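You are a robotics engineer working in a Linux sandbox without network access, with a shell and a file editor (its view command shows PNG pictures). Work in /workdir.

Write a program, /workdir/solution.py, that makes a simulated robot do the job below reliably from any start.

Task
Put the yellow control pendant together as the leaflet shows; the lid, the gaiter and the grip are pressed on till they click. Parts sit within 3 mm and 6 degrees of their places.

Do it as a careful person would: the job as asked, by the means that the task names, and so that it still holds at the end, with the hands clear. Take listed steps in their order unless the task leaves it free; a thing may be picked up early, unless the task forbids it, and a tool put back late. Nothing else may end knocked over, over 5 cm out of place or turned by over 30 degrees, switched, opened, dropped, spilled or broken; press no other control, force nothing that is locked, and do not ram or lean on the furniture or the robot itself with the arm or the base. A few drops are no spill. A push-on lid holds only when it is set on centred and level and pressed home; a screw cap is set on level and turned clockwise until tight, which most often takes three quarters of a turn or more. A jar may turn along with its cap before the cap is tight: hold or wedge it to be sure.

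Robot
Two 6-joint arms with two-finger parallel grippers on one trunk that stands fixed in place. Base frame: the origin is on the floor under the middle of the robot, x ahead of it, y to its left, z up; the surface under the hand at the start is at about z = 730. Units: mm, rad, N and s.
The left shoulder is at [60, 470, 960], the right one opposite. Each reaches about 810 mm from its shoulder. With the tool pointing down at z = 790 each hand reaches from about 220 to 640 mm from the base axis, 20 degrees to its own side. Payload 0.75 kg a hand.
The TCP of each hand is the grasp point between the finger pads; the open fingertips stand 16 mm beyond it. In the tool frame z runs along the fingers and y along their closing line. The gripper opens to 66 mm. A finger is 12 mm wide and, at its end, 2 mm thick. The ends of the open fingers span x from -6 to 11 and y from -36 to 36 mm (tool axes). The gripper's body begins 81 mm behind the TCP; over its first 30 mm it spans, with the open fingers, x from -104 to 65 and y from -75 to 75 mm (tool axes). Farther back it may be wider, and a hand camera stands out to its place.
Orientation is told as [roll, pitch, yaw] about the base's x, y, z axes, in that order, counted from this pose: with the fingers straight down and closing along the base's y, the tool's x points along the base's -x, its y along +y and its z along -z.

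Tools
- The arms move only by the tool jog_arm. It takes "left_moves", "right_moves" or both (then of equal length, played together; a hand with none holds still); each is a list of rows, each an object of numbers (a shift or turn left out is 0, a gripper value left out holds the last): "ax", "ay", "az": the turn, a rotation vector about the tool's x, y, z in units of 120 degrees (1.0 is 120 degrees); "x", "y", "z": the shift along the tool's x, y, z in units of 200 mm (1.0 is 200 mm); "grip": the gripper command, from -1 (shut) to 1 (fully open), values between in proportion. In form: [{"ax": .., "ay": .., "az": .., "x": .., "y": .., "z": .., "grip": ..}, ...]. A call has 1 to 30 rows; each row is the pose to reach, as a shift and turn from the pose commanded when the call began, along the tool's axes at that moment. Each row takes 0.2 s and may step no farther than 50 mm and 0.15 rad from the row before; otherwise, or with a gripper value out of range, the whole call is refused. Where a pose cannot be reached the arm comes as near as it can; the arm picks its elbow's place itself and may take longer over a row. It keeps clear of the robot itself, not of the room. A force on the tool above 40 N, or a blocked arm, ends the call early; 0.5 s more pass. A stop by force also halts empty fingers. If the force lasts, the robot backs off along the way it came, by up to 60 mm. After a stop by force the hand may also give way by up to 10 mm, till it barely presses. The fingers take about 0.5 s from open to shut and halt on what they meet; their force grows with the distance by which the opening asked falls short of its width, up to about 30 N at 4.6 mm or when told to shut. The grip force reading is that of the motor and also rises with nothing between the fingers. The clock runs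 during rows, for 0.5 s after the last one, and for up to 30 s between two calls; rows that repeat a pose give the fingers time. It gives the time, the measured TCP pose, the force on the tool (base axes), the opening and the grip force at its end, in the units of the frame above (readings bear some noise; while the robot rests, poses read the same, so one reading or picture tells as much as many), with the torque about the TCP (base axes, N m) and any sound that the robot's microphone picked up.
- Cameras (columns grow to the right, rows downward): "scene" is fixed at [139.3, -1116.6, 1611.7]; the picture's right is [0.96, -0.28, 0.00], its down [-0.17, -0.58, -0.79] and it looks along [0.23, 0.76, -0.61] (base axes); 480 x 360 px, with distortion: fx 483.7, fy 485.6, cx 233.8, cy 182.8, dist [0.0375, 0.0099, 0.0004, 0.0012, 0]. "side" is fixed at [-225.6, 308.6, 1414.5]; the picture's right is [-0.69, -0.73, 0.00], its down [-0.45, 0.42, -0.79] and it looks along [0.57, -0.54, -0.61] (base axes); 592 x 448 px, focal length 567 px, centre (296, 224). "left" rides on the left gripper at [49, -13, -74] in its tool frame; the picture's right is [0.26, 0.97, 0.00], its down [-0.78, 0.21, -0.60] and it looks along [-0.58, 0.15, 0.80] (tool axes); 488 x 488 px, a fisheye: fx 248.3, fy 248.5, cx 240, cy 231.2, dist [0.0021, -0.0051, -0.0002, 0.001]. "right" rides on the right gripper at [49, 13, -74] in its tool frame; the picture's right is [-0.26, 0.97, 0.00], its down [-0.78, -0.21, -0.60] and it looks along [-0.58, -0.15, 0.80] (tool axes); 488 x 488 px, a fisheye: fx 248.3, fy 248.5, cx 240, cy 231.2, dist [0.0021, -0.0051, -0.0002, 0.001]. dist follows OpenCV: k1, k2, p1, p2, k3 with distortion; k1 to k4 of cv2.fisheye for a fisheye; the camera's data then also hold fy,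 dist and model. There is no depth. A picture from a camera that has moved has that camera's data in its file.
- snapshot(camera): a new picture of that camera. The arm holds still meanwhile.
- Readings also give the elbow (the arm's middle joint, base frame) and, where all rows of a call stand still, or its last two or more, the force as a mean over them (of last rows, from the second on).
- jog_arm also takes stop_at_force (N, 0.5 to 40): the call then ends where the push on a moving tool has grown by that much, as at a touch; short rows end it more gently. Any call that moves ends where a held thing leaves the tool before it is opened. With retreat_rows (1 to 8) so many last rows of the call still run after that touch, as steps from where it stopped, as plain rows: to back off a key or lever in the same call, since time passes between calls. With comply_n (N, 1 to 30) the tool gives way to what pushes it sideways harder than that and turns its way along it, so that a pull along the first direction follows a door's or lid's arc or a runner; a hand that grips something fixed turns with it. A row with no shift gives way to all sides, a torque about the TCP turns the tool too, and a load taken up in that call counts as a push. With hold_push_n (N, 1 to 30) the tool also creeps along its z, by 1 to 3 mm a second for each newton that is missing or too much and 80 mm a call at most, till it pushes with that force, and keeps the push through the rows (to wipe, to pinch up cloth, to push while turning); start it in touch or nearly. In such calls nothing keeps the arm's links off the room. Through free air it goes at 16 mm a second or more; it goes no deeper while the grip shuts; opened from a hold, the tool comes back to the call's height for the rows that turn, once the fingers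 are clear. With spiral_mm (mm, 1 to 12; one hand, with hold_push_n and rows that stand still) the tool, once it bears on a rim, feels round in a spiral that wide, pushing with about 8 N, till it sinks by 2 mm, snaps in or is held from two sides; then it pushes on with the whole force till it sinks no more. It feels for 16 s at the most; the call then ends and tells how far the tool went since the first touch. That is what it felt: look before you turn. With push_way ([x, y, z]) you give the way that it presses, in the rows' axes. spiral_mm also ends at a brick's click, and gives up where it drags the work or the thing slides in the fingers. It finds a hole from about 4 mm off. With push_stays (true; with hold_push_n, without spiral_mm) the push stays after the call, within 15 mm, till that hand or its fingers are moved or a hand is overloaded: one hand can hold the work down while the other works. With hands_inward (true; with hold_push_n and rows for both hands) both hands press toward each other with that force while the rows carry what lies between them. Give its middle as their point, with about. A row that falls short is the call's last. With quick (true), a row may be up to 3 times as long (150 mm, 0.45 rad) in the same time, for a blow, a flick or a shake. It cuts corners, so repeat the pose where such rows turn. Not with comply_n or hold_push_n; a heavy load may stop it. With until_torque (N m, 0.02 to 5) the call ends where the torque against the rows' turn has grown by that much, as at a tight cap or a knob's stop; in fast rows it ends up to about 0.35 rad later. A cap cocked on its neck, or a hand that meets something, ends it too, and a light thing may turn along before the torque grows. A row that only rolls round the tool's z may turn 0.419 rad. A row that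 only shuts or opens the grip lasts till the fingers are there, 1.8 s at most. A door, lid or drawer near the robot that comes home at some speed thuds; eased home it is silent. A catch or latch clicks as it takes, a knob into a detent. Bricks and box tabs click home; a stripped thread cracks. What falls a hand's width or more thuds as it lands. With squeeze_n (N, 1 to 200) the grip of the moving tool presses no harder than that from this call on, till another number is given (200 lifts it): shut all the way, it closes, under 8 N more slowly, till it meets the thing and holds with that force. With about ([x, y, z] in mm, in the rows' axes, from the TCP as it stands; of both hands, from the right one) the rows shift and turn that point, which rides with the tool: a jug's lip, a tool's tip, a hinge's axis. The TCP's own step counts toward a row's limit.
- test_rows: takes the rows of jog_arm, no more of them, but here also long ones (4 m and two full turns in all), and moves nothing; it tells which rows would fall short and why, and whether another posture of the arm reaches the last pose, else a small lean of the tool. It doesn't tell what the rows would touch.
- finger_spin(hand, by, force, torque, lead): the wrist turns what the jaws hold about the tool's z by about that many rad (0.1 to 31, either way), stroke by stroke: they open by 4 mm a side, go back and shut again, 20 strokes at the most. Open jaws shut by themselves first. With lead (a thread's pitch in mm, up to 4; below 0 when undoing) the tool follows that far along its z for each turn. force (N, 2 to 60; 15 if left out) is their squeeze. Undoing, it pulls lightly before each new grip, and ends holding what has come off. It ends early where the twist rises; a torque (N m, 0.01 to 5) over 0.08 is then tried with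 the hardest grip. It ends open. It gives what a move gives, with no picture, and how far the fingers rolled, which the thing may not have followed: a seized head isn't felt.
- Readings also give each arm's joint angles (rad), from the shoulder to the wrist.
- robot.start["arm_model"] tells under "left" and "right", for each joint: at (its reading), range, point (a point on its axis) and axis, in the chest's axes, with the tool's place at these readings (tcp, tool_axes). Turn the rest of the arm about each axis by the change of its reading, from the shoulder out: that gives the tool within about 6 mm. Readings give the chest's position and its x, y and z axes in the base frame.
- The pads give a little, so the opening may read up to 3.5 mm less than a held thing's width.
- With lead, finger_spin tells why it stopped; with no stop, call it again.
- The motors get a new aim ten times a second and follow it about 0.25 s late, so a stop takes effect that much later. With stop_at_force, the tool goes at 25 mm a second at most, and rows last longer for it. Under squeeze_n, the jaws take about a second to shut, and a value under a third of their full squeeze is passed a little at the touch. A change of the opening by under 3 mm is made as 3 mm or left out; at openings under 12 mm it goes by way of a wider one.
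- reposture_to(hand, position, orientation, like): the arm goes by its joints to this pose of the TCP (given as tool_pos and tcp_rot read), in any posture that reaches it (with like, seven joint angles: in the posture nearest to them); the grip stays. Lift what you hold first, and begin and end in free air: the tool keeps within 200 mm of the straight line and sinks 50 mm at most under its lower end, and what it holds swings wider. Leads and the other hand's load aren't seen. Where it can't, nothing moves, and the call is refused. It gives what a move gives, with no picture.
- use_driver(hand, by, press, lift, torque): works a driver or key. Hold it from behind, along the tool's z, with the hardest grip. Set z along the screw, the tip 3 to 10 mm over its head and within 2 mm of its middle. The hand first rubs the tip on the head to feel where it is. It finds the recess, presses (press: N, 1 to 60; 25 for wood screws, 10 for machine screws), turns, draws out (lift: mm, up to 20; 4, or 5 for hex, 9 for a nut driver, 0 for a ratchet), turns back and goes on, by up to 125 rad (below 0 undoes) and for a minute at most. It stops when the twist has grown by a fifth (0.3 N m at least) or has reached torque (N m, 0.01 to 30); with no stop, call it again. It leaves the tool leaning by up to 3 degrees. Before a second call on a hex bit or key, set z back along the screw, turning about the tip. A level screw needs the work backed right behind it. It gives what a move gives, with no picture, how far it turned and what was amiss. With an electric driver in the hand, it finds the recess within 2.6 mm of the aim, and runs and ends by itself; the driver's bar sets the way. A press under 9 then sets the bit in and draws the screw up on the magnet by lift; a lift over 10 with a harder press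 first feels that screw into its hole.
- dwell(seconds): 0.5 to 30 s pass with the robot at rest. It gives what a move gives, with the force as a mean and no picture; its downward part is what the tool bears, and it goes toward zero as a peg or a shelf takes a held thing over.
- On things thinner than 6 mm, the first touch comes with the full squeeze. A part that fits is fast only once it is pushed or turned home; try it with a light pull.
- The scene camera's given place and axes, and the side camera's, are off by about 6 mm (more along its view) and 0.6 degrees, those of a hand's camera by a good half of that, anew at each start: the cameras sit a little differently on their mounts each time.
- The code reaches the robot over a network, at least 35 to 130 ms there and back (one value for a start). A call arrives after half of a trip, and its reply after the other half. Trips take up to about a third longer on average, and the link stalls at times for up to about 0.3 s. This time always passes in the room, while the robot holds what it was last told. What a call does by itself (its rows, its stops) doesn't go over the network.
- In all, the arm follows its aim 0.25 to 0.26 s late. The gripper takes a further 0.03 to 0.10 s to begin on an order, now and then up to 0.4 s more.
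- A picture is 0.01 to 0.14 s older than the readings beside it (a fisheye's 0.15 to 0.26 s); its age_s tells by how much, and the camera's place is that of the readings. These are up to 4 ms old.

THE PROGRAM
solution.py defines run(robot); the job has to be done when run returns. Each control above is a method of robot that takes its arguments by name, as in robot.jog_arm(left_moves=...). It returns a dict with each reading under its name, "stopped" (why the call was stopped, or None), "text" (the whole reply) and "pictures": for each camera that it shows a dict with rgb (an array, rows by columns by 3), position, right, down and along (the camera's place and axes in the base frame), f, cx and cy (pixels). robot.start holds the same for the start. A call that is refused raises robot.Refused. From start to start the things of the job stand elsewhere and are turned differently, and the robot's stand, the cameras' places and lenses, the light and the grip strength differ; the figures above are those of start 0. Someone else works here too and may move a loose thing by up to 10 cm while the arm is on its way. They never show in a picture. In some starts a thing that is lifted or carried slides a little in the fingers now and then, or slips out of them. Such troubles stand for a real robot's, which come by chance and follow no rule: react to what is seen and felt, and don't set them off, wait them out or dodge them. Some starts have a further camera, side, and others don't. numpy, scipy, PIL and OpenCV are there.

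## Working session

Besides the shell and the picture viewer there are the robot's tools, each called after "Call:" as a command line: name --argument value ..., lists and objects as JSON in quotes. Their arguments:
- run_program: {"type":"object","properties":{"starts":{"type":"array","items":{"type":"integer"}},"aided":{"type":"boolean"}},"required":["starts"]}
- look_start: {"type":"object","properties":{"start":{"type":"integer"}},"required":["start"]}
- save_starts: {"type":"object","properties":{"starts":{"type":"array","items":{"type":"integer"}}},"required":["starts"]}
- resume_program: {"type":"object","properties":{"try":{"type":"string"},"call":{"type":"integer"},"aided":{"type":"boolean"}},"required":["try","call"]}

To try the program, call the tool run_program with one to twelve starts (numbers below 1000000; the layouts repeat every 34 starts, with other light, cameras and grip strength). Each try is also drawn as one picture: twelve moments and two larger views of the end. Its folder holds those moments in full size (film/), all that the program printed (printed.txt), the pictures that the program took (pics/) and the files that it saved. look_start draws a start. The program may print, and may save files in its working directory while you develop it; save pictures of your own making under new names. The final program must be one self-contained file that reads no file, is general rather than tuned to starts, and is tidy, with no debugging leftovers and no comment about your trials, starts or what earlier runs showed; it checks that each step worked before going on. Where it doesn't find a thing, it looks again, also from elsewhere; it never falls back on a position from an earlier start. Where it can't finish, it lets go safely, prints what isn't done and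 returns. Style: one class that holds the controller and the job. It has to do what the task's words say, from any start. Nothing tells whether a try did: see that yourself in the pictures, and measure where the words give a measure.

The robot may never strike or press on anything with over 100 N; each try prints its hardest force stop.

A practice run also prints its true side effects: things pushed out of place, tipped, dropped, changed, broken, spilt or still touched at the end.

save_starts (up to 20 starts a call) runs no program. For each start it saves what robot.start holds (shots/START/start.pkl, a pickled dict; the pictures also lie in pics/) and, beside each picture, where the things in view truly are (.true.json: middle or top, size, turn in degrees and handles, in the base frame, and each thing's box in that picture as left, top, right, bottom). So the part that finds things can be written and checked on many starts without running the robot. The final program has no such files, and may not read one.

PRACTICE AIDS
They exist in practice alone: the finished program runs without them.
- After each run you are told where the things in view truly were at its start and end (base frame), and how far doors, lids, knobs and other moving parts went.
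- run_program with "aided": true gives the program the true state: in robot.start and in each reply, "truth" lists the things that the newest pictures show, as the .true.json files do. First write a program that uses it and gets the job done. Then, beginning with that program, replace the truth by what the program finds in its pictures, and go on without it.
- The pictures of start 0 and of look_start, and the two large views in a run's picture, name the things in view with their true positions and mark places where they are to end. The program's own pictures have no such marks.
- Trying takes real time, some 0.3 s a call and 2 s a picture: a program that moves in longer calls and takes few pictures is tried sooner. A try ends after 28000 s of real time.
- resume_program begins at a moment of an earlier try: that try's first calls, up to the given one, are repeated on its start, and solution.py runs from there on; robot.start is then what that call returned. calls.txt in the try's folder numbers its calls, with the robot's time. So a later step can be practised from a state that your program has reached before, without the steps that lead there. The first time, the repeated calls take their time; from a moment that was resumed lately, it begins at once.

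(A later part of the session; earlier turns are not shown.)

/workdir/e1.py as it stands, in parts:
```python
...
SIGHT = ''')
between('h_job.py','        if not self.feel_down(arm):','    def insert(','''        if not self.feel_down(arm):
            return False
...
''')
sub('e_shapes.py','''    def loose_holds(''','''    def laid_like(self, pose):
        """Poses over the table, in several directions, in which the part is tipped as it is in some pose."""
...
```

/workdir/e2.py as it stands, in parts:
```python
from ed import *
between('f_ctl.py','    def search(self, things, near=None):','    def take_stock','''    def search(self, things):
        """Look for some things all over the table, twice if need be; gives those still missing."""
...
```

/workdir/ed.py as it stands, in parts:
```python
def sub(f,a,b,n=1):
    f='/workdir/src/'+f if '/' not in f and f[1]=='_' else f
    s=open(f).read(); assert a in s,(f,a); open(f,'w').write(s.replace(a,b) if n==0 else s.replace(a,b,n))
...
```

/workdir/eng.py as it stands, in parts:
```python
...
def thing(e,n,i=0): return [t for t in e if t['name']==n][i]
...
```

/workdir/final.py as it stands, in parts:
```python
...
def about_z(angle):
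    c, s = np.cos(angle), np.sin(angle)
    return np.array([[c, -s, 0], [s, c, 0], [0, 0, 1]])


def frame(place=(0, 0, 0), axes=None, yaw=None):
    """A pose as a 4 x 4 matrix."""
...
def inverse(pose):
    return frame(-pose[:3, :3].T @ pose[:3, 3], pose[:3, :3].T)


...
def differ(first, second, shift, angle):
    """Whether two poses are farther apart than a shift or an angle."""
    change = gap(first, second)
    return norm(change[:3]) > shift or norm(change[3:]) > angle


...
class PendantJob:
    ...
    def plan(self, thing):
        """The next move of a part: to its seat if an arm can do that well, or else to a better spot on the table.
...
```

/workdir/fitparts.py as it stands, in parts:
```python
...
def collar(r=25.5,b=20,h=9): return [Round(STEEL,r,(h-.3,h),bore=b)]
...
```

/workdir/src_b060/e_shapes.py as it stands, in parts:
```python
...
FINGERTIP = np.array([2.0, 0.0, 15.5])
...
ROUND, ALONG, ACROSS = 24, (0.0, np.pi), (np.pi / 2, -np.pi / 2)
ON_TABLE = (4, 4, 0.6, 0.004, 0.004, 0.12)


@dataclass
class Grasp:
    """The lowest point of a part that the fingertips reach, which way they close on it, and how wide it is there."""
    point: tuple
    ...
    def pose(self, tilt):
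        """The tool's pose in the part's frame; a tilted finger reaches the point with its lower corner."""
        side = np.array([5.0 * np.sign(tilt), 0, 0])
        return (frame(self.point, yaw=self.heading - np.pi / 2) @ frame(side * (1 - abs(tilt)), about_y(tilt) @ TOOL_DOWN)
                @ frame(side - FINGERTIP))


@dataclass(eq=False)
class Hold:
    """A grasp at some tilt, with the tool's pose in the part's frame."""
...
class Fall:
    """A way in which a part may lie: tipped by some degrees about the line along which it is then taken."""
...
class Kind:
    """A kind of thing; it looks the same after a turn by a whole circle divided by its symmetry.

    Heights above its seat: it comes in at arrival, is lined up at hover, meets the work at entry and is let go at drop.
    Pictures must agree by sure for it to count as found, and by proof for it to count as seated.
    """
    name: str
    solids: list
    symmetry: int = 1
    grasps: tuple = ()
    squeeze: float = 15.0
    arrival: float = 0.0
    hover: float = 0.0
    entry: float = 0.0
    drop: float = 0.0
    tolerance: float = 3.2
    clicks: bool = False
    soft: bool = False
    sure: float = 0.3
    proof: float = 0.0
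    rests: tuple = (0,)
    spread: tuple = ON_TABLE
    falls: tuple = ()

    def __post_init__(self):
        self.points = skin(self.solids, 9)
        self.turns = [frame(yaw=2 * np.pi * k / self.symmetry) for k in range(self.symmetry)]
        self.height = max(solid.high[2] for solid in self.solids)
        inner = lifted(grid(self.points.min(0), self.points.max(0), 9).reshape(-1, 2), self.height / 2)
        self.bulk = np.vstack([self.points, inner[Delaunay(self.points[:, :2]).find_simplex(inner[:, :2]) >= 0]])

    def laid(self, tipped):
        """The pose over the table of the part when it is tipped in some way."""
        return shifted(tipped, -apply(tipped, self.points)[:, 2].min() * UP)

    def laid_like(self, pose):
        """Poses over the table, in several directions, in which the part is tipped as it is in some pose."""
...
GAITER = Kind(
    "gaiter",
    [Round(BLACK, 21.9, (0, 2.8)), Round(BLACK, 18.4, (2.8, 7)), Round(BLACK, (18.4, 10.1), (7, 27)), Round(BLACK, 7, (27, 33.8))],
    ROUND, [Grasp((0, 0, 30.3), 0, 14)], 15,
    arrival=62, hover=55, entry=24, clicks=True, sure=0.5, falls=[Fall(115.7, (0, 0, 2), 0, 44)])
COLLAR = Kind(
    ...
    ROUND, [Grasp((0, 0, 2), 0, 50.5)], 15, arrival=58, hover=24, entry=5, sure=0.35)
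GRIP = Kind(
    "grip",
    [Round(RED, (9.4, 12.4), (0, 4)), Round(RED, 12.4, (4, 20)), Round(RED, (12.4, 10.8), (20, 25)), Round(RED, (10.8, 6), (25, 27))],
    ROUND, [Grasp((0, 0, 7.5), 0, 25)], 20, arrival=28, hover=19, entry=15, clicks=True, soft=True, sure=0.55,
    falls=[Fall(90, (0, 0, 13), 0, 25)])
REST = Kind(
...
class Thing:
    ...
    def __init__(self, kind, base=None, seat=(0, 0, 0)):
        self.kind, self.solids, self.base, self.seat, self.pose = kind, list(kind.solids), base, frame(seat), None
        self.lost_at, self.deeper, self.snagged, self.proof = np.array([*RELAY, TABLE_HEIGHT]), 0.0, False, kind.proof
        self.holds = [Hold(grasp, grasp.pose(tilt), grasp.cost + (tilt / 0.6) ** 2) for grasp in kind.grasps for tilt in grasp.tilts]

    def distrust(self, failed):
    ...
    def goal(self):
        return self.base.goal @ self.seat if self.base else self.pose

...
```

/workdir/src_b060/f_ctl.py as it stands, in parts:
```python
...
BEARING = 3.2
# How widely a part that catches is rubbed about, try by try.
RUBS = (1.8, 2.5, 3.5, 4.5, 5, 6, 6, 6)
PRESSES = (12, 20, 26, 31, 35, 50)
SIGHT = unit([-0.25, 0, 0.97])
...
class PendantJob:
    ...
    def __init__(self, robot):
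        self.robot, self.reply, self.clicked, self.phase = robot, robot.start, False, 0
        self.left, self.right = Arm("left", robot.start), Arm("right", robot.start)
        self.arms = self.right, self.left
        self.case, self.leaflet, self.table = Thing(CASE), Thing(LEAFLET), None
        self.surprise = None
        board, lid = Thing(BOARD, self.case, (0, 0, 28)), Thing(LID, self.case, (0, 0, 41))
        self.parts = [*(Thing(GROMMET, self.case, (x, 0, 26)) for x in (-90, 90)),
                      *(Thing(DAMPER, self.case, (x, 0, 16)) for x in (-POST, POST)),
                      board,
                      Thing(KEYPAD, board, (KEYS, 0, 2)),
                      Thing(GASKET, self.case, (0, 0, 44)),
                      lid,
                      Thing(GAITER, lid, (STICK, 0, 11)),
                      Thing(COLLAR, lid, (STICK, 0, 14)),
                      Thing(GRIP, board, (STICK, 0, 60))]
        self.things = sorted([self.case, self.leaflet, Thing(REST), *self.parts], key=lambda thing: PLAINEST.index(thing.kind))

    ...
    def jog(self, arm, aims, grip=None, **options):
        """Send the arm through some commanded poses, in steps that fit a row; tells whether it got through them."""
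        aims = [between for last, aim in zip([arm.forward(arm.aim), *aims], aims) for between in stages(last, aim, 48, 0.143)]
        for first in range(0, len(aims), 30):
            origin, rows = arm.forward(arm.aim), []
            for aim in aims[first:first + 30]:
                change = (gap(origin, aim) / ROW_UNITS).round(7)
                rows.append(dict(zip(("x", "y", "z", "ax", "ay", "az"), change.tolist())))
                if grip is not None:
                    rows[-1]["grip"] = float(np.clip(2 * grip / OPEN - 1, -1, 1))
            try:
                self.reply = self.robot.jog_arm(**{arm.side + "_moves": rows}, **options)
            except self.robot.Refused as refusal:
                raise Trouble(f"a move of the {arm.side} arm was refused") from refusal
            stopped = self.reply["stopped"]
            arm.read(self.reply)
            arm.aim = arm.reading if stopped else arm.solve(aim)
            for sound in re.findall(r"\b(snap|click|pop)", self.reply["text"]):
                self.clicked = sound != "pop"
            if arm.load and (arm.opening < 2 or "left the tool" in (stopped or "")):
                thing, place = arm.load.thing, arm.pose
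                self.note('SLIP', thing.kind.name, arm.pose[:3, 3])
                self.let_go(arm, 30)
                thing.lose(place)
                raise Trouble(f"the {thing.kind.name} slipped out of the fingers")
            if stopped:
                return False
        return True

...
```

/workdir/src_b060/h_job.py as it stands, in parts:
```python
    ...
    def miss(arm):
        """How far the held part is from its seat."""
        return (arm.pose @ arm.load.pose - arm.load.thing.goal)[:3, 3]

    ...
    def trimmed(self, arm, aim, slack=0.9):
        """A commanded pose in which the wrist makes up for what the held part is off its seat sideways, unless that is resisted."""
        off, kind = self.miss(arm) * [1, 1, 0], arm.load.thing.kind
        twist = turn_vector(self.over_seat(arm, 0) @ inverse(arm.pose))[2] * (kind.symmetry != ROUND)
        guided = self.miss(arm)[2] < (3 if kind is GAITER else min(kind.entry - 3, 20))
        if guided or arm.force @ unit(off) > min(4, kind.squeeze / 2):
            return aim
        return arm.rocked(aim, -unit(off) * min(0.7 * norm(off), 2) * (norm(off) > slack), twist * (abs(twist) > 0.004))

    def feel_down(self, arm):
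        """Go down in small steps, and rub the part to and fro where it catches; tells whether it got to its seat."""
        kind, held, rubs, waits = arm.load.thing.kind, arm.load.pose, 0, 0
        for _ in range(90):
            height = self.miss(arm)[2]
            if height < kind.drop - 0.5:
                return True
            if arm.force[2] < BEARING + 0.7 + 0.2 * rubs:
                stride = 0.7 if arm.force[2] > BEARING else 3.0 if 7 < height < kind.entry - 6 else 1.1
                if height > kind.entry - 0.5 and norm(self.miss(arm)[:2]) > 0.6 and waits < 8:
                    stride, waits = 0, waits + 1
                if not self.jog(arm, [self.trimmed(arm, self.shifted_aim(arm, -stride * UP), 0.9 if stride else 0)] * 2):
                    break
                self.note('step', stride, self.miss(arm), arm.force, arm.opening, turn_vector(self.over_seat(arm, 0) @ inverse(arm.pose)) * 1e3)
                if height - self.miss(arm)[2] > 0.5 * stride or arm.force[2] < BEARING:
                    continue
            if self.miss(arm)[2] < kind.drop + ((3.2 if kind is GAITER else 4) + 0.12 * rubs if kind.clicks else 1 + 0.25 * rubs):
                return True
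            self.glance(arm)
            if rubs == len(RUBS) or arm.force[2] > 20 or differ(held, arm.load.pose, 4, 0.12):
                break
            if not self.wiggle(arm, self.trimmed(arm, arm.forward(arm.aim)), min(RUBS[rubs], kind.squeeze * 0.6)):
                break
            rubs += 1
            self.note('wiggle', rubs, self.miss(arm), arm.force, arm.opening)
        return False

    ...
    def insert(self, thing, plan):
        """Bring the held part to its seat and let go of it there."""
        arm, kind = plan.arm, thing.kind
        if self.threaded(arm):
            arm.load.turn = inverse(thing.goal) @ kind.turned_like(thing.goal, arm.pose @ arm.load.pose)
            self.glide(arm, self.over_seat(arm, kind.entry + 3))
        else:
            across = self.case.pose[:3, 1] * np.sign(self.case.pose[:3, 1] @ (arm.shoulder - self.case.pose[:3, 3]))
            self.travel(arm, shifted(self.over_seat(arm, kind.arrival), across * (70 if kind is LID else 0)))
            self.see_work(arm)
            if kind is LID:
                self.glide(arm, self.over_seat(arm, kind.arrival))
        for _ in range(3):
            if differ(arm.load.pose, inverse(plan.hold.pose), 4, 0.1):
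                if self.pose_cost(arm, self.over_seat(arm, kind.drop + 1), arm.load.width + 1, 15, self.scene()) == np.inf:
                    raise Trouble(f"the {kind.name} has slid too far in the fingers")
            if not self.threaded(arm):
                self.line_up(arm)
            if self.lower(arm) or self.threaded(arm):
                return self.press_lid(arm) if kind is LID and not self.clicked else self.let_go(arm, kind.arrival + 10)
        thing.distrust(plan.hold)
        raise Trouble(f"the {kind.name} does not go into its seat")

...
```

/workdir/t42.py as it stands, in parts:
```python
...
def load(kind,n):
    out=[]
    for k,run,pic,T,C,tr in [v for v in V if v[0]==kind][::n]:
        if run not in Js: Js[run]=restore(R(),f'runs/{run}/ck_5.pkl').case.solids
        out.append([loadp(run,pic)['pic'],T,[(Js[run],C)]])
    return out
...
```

```bash
cd /workdir && grep -n "RUBS\|self.clicked" src/*.py | cut -c1-200 && python - <<'E'
from ed import *
# rubs and probes belong to the kind
sub('f_ctl.py','''# How widely a part that catches is rubbed about, try by try.
RUBS = (1.8, 2.5, 3.5, 4.5, 5, 6, 6, 6)
''','')
sub('e_shapes.py','''ON_TABLE = (4, 4, 0.6, 0.004, 0.004, 0.12)
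''','''ON_TABLE = (4, 4, 0.6, 0.004, 0.004, 0.12)
# How widely a part that catches is rubbed about, try by try.
RUBS = (1.8, 2.5, 3.5, 4.5, 5, 6, 6, 6)
# Wide rubs on the stick would pull the gaiter loose, so the grip is tried at spots round its seat instead.
PROBES = tuple(about_z(2.4 * k)[:, 0] * radius for k, radius in enumerate((0, 1.6, 1.6, 1.6, 2.2, 2.2, 2.2, 2.8, 2.8, 2.8)))
''')
sub('e_shapes.py','''    Heights above its seat: it comes in at arrival, is lined up at hover, meets the work at entry and is let go at drop.
''','''    Heights above its seat: it comes in at arrival, is lined up at hover, meets the work at entry, is led by the work
    below guided and is let go at drop.
''')
sub('e_shapes.py','''    entry: float = 0.0
    drop: float = 0.0
''','''    entry: float = 0.0
    guided: float = 0.0
    drop: float = 0.0
''')
sub('e_shapes.py','''    falls: tuple = ()

    def __post_init__(self):
''','''    falls: tuple = ()
    rubs: tuple = RUBS
    probes: tuple = PROBES[:1] * 3

    def __post_init__(self):
        self.guided = self.guided or min(self.entry - 3, 20)
''')
sub('e_shapes.py','arrival=62, hover=55, entry=24, clicks=True','arrival=62, hover=55, entry=24, guided=3, clicks=True')
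sub('e_shapes.py','''arrival=28, hover=19, entry=15, clicks=True, soft=True, sure=0.55,
    falls=[Fall(90, (0, 0, 13), 0, 25)])''','''arrival=28, hover=19, entry=15, guided=8, clicks=True, soft=True, sure=0.55,
    falls=[Fall(90, (0, 0, 13), 0, 25)], rubs=(1.8, 2), probes=PROBES)''')
sub('e_shapes.py','''        self.holds = [Hold(grasp, grasp.pose(tilt), grasp.cost + (tilt / 0.6) ** 2) for grasp in kind.grasps for tilt in grasp.tilts]
''','''        self.holds, self.probe = [hold for grasp in kind.grasps for hold in grasp.holds()], PROBES[0]
''')
sub('e_shapes.py','''                @ frame(side - FINGERTIP))
''','''                @ frame(side - FINGERTIP))

    def holds(self):
        return [Hold(self, self.pose(tilt), self.cost + (tilt / 0.6) ** 2) for tilt in self.tilts]
''')
sub('e_shapes.py','return self.base.goal @ self.seat if self.base else self.pose','return self.base.goal @ self.seat @ frame(self.probe) if self.base else self.pose')
sub('e_shapes.py','''GRIP = Kind(
''','''# Where the fingertips stand to press the gaiter and the lid down by way of the collar.
COLLAR_TOP = Grasp((0, 0, 9.5), 0, 43)
GRIP = Kind(
''')
sub('h_job.py','''        guided = self.miss(arm)[2] < (3 if kind is GAITER else min(kind.entry - 3, 20))
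        if guided or arm.force''','''        if self.miss(arm)[2] < kind.guided or arm.force''')
sub('h_job.py','rubs == len(RUBS)','rubs == len(kind.rubs)')
sub('h_job.py','min(RUBS[rubs], kind.squeeze * 0.6)','min(kind.rubs[rubs], kind.squeeze * 0.6)')
sub('h_job.py','''        for _ in range(3):
            if differ(arm.load.pose, inverse(plan.hold.pose), 4, 0.1):''','''        for probe in kind.probes:
            thing.probe = probe
            if differ(arm.load.pose, inverse(plan.hold.pose), 4, 0.1):''')
sub('f_ctl.py','''                self.clicked = sound != "pop"
''','''                self.clicked = sound != "pop"
                self.catches += 1 if self.clicked else -1
''')
sub('f_ctl.py','        self.surprise = None\n','        self.surprise, self.catches = None, 0\n')
E
grep -n "def press_lid" -A14 src/h_job.py; grep -n "def run(self)" -A14 src/h_job.py
```

```text
src/f_ctl.py:14:RUBS = (1.8, 2.5, 3.5, 4.5, 5, 6, 6, 6)
src/f_ctl.py:44:        self.robot, self.reply, self.clicked, self.phase = robot, robot.start, False, 0
src/f_ctl.py:90:                self.clicked = sound != "pop"
src/f_ctl.py:240:            if self.clicked or not done:
src/f_ctl.py:242:        clicked = self.clicked
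src/h_job.py:99:        arm, grasp, nominal, self.clicked = plan.arm, plan.hold.grasp, inverse(plan.hold.pose), False
src/h_job.py:237:            if rubs == len(RUBS) or arm.force[2] > 20 or differ(held, arm.load.pose, 4, 0.12):
src/h_job.py:239:            if not self.wiggle(arm, self.trimmed(arm, arm.forward(arm.aim)), min(RUBS[rubs], kind.squeeze * 0.6)):
src/h_job.py:248:        for rub, forces in ((0, PRESSES[:-1]), (RUBS[0], PRESSES[:-1]), (RUBS[1], PRESSES)):
src/h_job.py:252:            if self.clicked or self.press(arm, forces):
src/h_job.py:269:        kind, self.clicked = arm.load.thing.kind, False
src/h_job.py:279:            return self.clicked or kind is LID or self.press_home(arm)
src/h_job.py:303:                return self.press_lid(arm) if kind is LID and not self.clicked else self.let_go(arm, kind.arrival + 10)
src/h_job.py:309:        return near and (self.clicked or not thing.kind.clicks)
255:    def press_lid(self, arm):
256-        """Let go of the lid and press it home from above, since fingers that hold its rim would bear on the gasket."""
257-        rise = LID_FACE - apply(inverse(arm.load.pose), finger_points(round(arm.opening)))[:, 2].min()
258-        on_top = shifted(arm.pose, rise * UP)
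259-        self.let_go(arm, rise + 9)
260-        self.grip(arm, 38)
261-        self.settle(arm, shifted(on_top, 5 * UP), near=2, square=0.03)
262-        self.touch(arm, on_top)
263-        self.press(arm, PRESSES)
264-        self.glide(arm, shifted(on_top, LID.arrival * UP))
265-
266-    def lower(self, arm):
267-        """Ease the held part into its seat, and press it home if it is the gaiter or the grip; tells whether that worked."""
268-        kind, self.clicked = arm.load.thing.kind, False
269-        for height in (40, kind.entry + 8, kind.entry + 2):
371:    def run(self):
372-        try:
373-            self.get_ready()
374-            for part in self.parts:
375-                self.fit(part)
376-            print("The pendant is put together.")
377-        except Trouble as trouble:
378-            print(f"Stopped: {trouble}. Not fitted:", ", ".join(part.kind.name for part in self.parts if part in self.things))
379-        self.withdraw()
```

```bash
cd /workdir; ls; wc -l src/*
```

```text
__pycache__
base.py
big.py
build.py
cal_006_start9.pkl
case_fit.pkl
cmpload.py
det0.pkl
det1.pkl
dev_solution.py
droptest.py
droptest2.py
dv.py
e1.py
e2.py
ed.py
eng.py
final.py
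fit_case.py
fit_finger.py
fitparts.py
fv.py
hv.py
kp_views.pkl
kv.py
lg.sh
loadstat.py
mos.py
mount9.pkl
o0.txt
o1.txt
old_linkage.py
pics
probe_lid.py
pv.py
rs.sh
runs
shots
slides.py
slips.py
solution.py
src
src_b038
src_b039
src_b042
src_b047
src_b050
src_b054
src_b056
src_b057
src_b060
src_ctx3
src_ctx4
src_ctx5
src_ctx6
src_ctx8
src_ctx9
start0
survey_poses.pkl
sv.py
sv2.py
t1.py
t10.py
t11.py
t12.py
t13.py
t14.py
t15.py
t16.py
t17.py
t18.py
t19.py
t2.py
t20.py
t21.py
t22.py
t23.py
t24.py
t25.py
t26.py
t27.py
t28.py
t29.py
t3.py
t30.py
t31.py
t32.py
t33.py
t34.py
t35.py
t36.py
t37.py
t38.py
t39.py
t4.py
t40.py
t41.py
t42.py
t43.py
t44.py
t45.py
t46.py
t47.py
t48.py
t49.py
t5.py
t50.py
t51.py
t52.py
t53.py
t54.py
t55.py
t56.py
t57.py
t58.py
t59.py
t5b.py
t6.py
t60.py
t61.py
t7.py
t8.py
t9.py
tab.py
tab.txt
truth_all.pkl
v
zoff.pkl
   312 src/a_geom.py
    31 src/b_pal.py
   263 src/c_vision.py
   111 src/d_arm.py
   323 src/e_shapes.py
   531 src/f_ctl.py
   145 src/g_plan.py
   379 src/h_job.py
  2095 total
```

```bash
cd /workdir; cat src/h_job.py
```

```text
    # ------------------------------------------------------------ handling parts

    def reach_for(self, thing):
        """Bring a hand over a part and see it from close by; gives the plan that holds good then.

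        A part that seems out of reach is looked for anew, since a far view may have misplaced it.
        """
        surveyed = False
        for _ in range(6):
            if thing.pose is None:
                self.recover(thing)
            try:
                plan, planned = self.plan(thing), thing.pose
            except Trouble:
                thing.lose(thing.pose)
                raise
            if plan.spot is not None and not surveyed:
                surveyed = True
                if any(self.review(picture, thing, within=420) for picture in self.sweep([plan.spot[:2, 3]], 0)):
                    continue
            arm, pose = plan.arm, planned @ plan.first_turn
            self.note('PLAN', thing.kind.name, arm.side, plan.cost, plan.hold.grasp.point, plan.hold.grasp.width, np.degrees(lean(pose @ plan.hold.pose @ frame(axes=TOOL_DOWN))), None if plan.spot is None else (plan.spot[:2, 3], round(np.degrees(lean(plan.last_turn)))))
            self.make_way(arm)
            tool = pose @ plan.hold.pose
            self.travel(arm, shifted(tool, self.headroom(tool, OPEN, thing.top(pose, plan.hold.grasp) + 25, 9) * UP), grip=OPEN)
            picture = self.look(arm)
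            if not self.locate(thing, picture, spread=tuple(np.maximum(thing.kind.spread, CLOSE_UP))):
                thing.lose(planned)
            elif not self.review(picture, thing) and not differ(planned, thing.pose, 12, 0.25):
                return plan
        raise Trouble(f"the {thing.kind.name} was not found")

    def sink(self, arm, target):
        """Go straight down to a pose, and ease off if something is in the way; gives the distance that is left."""
        free = arm.force[2]
        for _ in range(2):
            self.slide(arm, (target - arm.pose)[:3, 3] * UP)
            short = (arm.pose - target)[2, 3]
            self.note('at grasp', (arm.pose - target)[:3, 3], arm.force)
            if arm.force[2] > free + 2.2:
                self.slide(arm, max(short, 0.5) * UP)
                break
            if short < 0.9:
                break
        return short

    def touch(self, arm, expected):
        """Go down till the fingertips bear on something at about some pose; gives by how much higher that is."""
        free = max(arm.force[2], 0)
        for stride in ((arm.pose - expected)[2, 3], 1.5, 1.5, 1.5, 1.5, 1.5):
            self.slide(arm, -stride * UP)
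            self.note('touch', (arm.pose - expected)[:3, 3], arm.force)
            if arm.force[2] > free + BEARING:
                break
        return (arm.pose - expected)[2, 3]

    def squash(self, arm, gasket):
        """Ease the gasket up till it gives between the fingers; if it is snagged and gave only in the air, it would fall."""
        start = arm.pose
        for _ in range(14):
            if arm.opening < 32 or (arm.pose - start)[2, 3] > 4:
                break
            self.slide(arm, 1.5 * UP)
            self.note('squash', (arm.pose - start)[:3, 3], arm.opening)
        if arm.opening >= 32:
            gasket.snagged = True
            self.glide(arm, start)
        return 15 < arm.opening and not gasket.snagged

    def close_on(self, thing, plan, pose):
        """Shut the fingers on a part and give the pose that it has; for a gasket that lies flat, they first feel for the table."""
        arm, kind, grasp = plan.arm, thing.kind, plan.hold.grasp
        tool, top, opening = pose @ plan.hold.pose, thing.top(pose, grasp), grasp.width + 2 * plan.margin
        ready = self.headroom(tool, opening, min(top, 14) + 3, 2.5)
        self.grip(arm, opening, squeeze_n=200)
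        self.glide(arm, shifted(tool, (ready + 6) * UP))
        self.settle(arm, shifted(tool, ready * UP), near=min(1.2, plan.margin / 2), square=0.02)
        if kind is GASKET and apply(pose, grasp.point)[2] < TABLE_HEIGHT + 6:
            short = self.touch(arm, shifted(tool, -0.5 * UP))
            pose = shifted(pose, short * UP)
            self.slide(arm, 1.5 * UP)
        else:
            short = self.sink(arm, shifted(tool, -(3 if kind is GASKET and plan.spot is not None else 0.4 + thing.deeper) * UP))
        held = short < 4.5 and self.grip(arm, 0, squeeze_n=kind.squeeze) and 0.35 * grasp.width < arm.opening < grasp.width + 2
        if held and kind is GASKET and grasp.seats and norm((pose - thing.goal)[:2, 3]) > 25:
            held = self.squash(arm, thing)
        if not held:
            self.note('BAD GRASP', arm.opening)
            thing.deeper += 1.5 if arm.opening < 0.35 * grasp.width else -1.5 * (kind is GAITER)
            self.grip(arm, opening + 3)
            self.glide(arm, shifted(tool, (max(top, ready) + 15) * UP))
            raise Trouble(f"the fingers got no good hold of the {kind.name}")
        self.note('closed', arm.opening, self.reply[arm.side + '_grasp_force'], (arm.pose - tool)[:3, 3], arm.force)
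        return pose

    def take(self, thing, plan):
        """Pick a part up and see how it sits in the fingers."""
        arm, grasp, nominal, self.clicked = plan.arm, plan.hold.grasp, inverse(plan.hold.pose), False
        try:
            pose = self.close_on(thing, plan, thing.pose @ plan.first_turn)
            off = apply(inverse(arm.pose) @ pose, grasp.point) - apply(nominal, grasp.point)
            arm.load, thing.pose = Load(thing, shifted(nominal, off * [1, 0, 1]), grasp.width, plan.last_turn), None
            heights = (2, 4) if self.threaded(arm) else (3, 12, 30)
            self.follow(arm, [arm.nearest(shifted(pose @ plan.hold.pose, height * UP)) for height in heights])
            if not self.see_load(arm, self.look(arm)):
                raise Trouble(f"the {thing.kind.name} does not sit well in the fingers")
        except Trouble:
            thing.distrust(plan.hold)
            raise
        thing.snagged = False

    def let_go(self, arm, rise):
        """Open a little and go straight up."""
        load, arm.load = arm.load, None
        load.thing.pose = arm.pose @ load.pose
        self.grip(arm, min(OPEN, max(load.width, arm.opening) + 7))
        self.glide(arm, shifted(arm.pose, rise * UP))

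    def set_aside(self, arm, spot):
        """Stand the held part on the table."""
        thing = arm.load.thing

        def tool(height):
            return shifted(spot, height * UP) @ inverse(arm.load.pose)

        self.travel(arm, tool(25))
        picture = self.look(arm)
        self.see_load(arm, picture)
        if self.review(picture) and clearance(apply(spot, thing.kind.bulk), self.scene()) < 8:
            raise Trouble(f"the place for the {thing.kind.name} is taken")
        self.settle(arm, tool(8), near=2, square=0.02)
        lowest = min(TABLE_HEIGHT, apply(tool(0), finger_points(round(arm.opening)))[:, 2].min() + 1)
        self.slide(arm, (tool(TABLE_HEIGHT - lowest - 1.5) - arm.pose)[:3, 3] * UP)
        self.note('aside', (arm.pose - tool(0))[:3, 3], arm.force)
        self.let_go(arm, thing.kind.height + 15)
        thing.pose = frame([*thing.pose[:2, 3], TABLE_HEIGHT], yaw=heading(thing.pose))
        if lean(spot) > 0.1:
            thing.lose(spot)

    def lay_down(self, arm):
        """Lower the held part right where it is, till it bears on something, and let go."""
        thing = arm.load.thing
        self.slide(arm, (TABLE_HEIGHT - arm.load.points(arm.pose)[:, 2].min()) * UP, stop_at_force=15)
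        self.let_go(arm, thing.kind.height + 15)
        thing.lose(arm.pose)

    def put_down(self, arm):
        """Get rid of a held part safely, at the best free spot."""
        load, thing = arm.load, arm.load.thing
        if self.threaded(arm):
            return self.let_go(arm, thing.kind.arrival)
        held = arm.pose @ load.pose
        self.take_stock()
        rests, scene = thing.kind.turns if lean(held) < 0.9 else thing.kind.laid_like(held), self.scene()
        poses = [spot @ rest for spot in islice(self.free_spots(thing, scene), 80) for rest in rests]
        ease, pose = best_of((-self.pose_cost(arm, pose @ inverse(load.pose), load.width + 6, 25, scene), pose) for pose in poses)
        if pose is None or ease == -np.inf:
            return self.lay_down(arm)
        self.set_aside(arm, pose)
        return thing.lose(arm.pose)

    @staticmethod
    def over_seat(arm, height):
        """The tool's pose that holds its part at some height above the seat."""
        return shifted(arm.load.thing.goal @ arm.load.turn, height * UP) @ inverse(arm.load.pose)

    @staticmethod
    def miss(arm):
        """How far the held part is from its seat."""
        return (arm.pose @ arm.load.pose - arm.load.thing.goal)[:3, 3]

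    def threaded(self, arm):
        """Whether the hand holds the gasket by its sides round the stick; lifted off again, it would buckle and fall."""
        return arm.load.thing.kind is GASKET and arm.load.width > 50 and np.all(np.abs(self.miss(arm)) < (25, 25, 60))

    def see_work(self, arm):
        """See how the held part and the case stand to each other now."""
        picture, before, load = self.look(arm), self.case.pose, arm.load
        seen = self.see_load(arm, picture)
        if not self.locate(self.case, picture) or differ(before, self.case.pose, 8, 0.08):
            self.surprise = before[:2, 3]
            raise Trouble("the case is not where it was")
        if not seen or arm.opening < 0.6 * load.width and load.thing.kind is not GASKET:
            raise Trouble(f"the {load.thing.kind.name} has slid too far in the fingers")

    def glance(self, arm):
        """Update the held part and the case from a picture, where it shows them well."""
        picture = self.look(arm)
        self.see_load(arm, picture)
        agreement, pose = self.refit(self.case, picture, self.case.pose)
        self.note('glance', agreement, gap(self.case.pose, pose) * [1, 1, 1, 1e3, 1e3, 1e3])
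        if agreement > 0.45 and not differ(pose, self.case.pose, 4, 0.03):
            self.case.pose = pose

    def line_up(self, arm):
        """Bring the held part exactly over its seat."""
        hover = arm.load.thing.kind.hover
        self.glide(arm, self.over_seat(arm, hover + 6))
        self.settle(arm, self.over_seat(arm, hover), near=1.5)
        self.see_work(arm)
        for _ in range(6):
            error = gap(arm.pose, self.over_seat(arm, hover))
            if norm(self.miss(arm)[:2]) < 0.5 and norm(error[3:]) < 0.012:
                break
            self.correct(arm, arm.pose @ step(0.8 * error))
        self.note('lined up', self.miss(arm), gap(arm.pose, self.over_seat(arm, 0))[3:] * 1e3)

    def trimmed(self, arm, aim, slack=0.9):
        """A commanded pose in which the wrist makes up for what the held part is off its seat sideways, unless that is resisted."""
        off, kind = self.miss(arm) * [1, 1, 0], arm.load.thing.kind
        twist = turn_vector(self.over_seat(arm, 0) @ inverse(arm.pose))[2] * (kind.symmetry != ROUND)
        if self.miss(arm)[2] < kind.guided or arm.force @ unit(off) > min(4, kind.squeeze / 2):
            return aim
        return arm.rocked(aim, -unit(off) * min(0.7 * norm(off), 2) * (norm(off) > slack), twist * (abs(twist) > 0.004))

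    def feel_down(self, arm):
        """Go down in small steps, and rub the part to and fro where it catches; tells whether it got to its seat."""
        kind, held, rubs, waits = arm.load.thing.kind, arm.load.pose, 0, 0
        for _ in range(90):
            height = self.miss(arm)[2]
            if height < kind.drop - 0.5:
                return True
            if arm.force[2] < BEARING + 0.7 + 0.2 * rubs:
                stride = 0.7 if arm.force[2] > BEARING else 3.0 if 7 < height < kind.entry - 6 else 1.1
                if height > kind.entry - 0.5 and norm(self.miss(arm)[:2]) > 0.6 and waits < 8:
                    stride, waits = 0, waits + 1
                if not self.jog(arm, [self.trimmed(arm, self.shifted_aim(arm, -stride * UP), 0.9 if stride else 0)] * 2):
                    break
                self.note('step', stride, self.miss(arm), arm.force, arm.opening, turn_vector(self.over_seat(arm, 0) @ inverse(arm.pose)) * 1e3)
                if height - self.miss(arm)[2] > 0.5 * stride or arm.force[2] < BEARING:
                    continue
            if self.miss(arm)[2] < kind.drop + ((3.2 if kind is GAITER else 4) + 0.12 * rubs if kind.clicks else 1 + 0.25 * rubs):
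                return True
            self.glance(arm)
            if rubs == len(kind.rubs) or arm.force[2] > 20 or differ(held, arm.load.pose, 4, 0.12):
                break
            if not self.wiggle(arm, self.trimmed(arm, arm.forward(arm.aim)), min(kind.rubs[rubs], kind.squeeze * 0.6)):
                break
            rubs += 1
            self.note('wiggle', rubs, self.miss(arm), arm.force, arm.opening)
        return False

    def press_home(self, arm):
        """Press the held part on till it clicks; while it won't, rub it about, and at last press harder."""
        self.grip(arm, 0, squeeze_n=200)
        for rub, forces in ((0, PRESSES[:-1]), (RUBS[0], PRESSES[:-1]), (RUBS[1], PRESSES)):
            if rub:
                self.wiggle(arm, self.trimmed(arm, arm.forward(arm.aim)), rub)
                self.note('rubbed', self.miss(arm), arm.force)
            if self.clicked or self.press(arm, forces):
                return True
        return False

    def press_lid(self, arm):
        """Let go of the lid and press it home from above, since fingers that hold its rim would bear on the gasket."""
        rise = LID_FACE - apply(inverse(arm.load.pose), finger_points(round(arm.opening)))[:, 2].min()
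        on_top = shifted(arm.pose, rise * UP)
        self.let_go(arm, rise + 9)
        self.grip(arm, 38)
        self.settle(arm, shifted(on_top, 5 * UP), near=2, square=0.03)
        self.touch(arm, on_top)
        self.press(arm, PRESSES)
        self.glide(arm, shifted(on_top, LID.arrival * UP))

    def lower(self, arm):
        """Ease the held part into its seat, and press it home if it is the gaiter or the grip; tells whether that worked."""
        kind, self.clicked = arm.load.thing.kind, False
        for height in (40, kind.entry + 8, kind.entry + 2):
            if self.miss(arm)[2] > height + 1.5:
                self.slide(arm, height * UP - self.miss(arm) * [0.6, 0.6, 1])
                self.note('down', height, self.miss(arm), arm.force, arm.opening)
            if kind in (GASKET, GAITER) and height == kind.entry + 8 or abs(arm.opening - arm.load.seen_at) > 0.4 * arm.load.width:
                self.see_work(arm)
        if not self.feel_down(arm):
            return False
        if kind.clicks:
            return self.clicked or kind is LID or self.press_home(arm)
        self.see_load(arm, self.look(arm))
        self.note('end', self.miss(arm))
        return self.miss(arm)[2] < kind.drop + 4

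    def insert(self, thing, plan):
        """Bring the held part to its seat and let go of it there."""
        arm, kind = plan.arm, thing.kind
        if self.threaded(arm):
            arm.load.turn = inverse(thing.goal) @ kind.turned_like(thing.goal, arm.pose @ arm.load.pose)
            self.glide(arm, self.over_seat(arm, kind.entry + 3))
        else:
            across = self.case.pose[:3, 1] * np.sign(self.case.pose[:3, 1] @ (arm.shoulder - self.case.pose[:3, 3]))
            self.travel(arm, shifted(self.over_seat(arm, kind.arrival), across * (70 if kind is LID else 0)))
            self.see_work(arm)
            if kind is LID:
                self.glide(arm, self.over_seat(arm, kind.arrival))
        for probe in kind.probes:
            thing.probe = probe
            if differ(arm.load.pose, inverse(plan.hold.pose), 4, 0.1):
                if self.pose_cost(arm, self.over_seat(arm, kind.drop + 1), arm.load.width + 1, 15, self.scene()) == np.inf:
                    raise Trouble(f"the {kind.name} has slid too far in the fingers")
            if not self.threaded(arm):
                self.line_up(arm)
            if self.lower(arm) or self.threaded(arm):
                return self.press_lid(arm) if kind is LID and not self.clicked else self.let_go(arm, kind.arrival + 10)
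        thing.distrust(plan.hold)
        raise Trouble(f"the {kind.name} does not go into its seat")

    def seated(self, thing):
        near = thing.kind.apart(thing.pose, thing.goal) < (10 if thing.kind.clicks else thing.kind.tolerance)
        return near and (self.clicked or not thing.kind.clicks)

    def check_seat(self, arm, thing):
        """See that a part has stayed in its seat, from more sides if in doubt, and from then on count it as a piece of the case."""
        kind, pictures, agreement = thing.kind, [], 0.0
        self.grip(arm, OPEN)
        for view in (None, *SEAT_VIEWS):
            picture, before = self.view(arm, thing.goal[:3, 3], *view) if view else self.look(arm), self.case.pose
            if picture and self.locate(self.case, picture):
                for earlier in pictures:
                    earlier.pose = self.case.pose @ inverse(before) @ earlier.pose
                pictures.append(picture)
                agreement = self.see_on_work(thing, pictures)
                if len(pictures) == 3 or agreement > 0.7 and kind not in (KEYPAD, GASKET) and kind.apart(thing.pose, thing.goal) < 2:
                    break
        if agreement < 0.25:
            thing.lose(thing.goal)
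            raise Trouble(f"the {kind.name} is not seen in its seat")
        if not self.seated(thing) or agreement < thing.proof:
            thing.proof -= 0.1
            raise Trouble(f"the {kind.name} lies askew")
        if kind is BOARD:
            thing.seat = thing.seat @ step(gap(thing.goal, thing.pose).clip(-0.9, 0.9) * [1, 1, 0, 0, 0, 1])
        self.case.solids += [Moved(solid, inverse(self.case.pose) @ thing.goal) for solid in thing.solids]
        self.things.remove(thing)

    def fit(self, thing):
        """Take a part to its seat, by way of a better spot on the table if need be."""
        troubles = []
        for _ in range(14):
            try:
                for arm in self.arms:
                    if arm.load:
                        self.put_down(arm)
                self.take_stock()
                if thing.pose is None:
                    self.recover(thing)
                    if self.seated(thing):
                        return self.check_seat(self.right, thing)
                plan = self.reach_for(thing)
                self.take(thing, plan)
                if plan.spot is None:
                    self.insert(thing, plan)
                    return self.check_seat(plan.arm, thing)
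                self.set_aside(plan.arm, plan.spot @ plan.last_turn)
            except Trouble as trouble:
                self.note('TROUBLE', trouble, self.versus(thing))
                troubles.append(str(trouble))
                if troubles.count(str(trouble)) > (1 if "found" in str(trouble) else 3):
                    break
        raise Trouble(", ".join(dict.fromkeys(troubles)) or f"the {thing.kind.name} could not be brought to its seat")

    def withdraw(self):
        """Leave the hands empty and clear of the work."""
        for arm in self.arms:
            for action in (self.put_down, self.lay_down, self.park):
                try:
                    if arm.load or action == self.park:
                        action(arm)
                except Trouble as trouble:
                    print(f"While withdrawing: {trouble}.")

    def run(self):
        try:
            self.get_ready()
            for part in self.parts:
                self.fit(part)
            print("The pendant is put together.")
        except Trouble as trouble:
            print(f"Stopped: {trouble}. Not fitted:", ", ".join(part.kind.name for part in self.parts if part in self.things))
        self.withdraw()
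```

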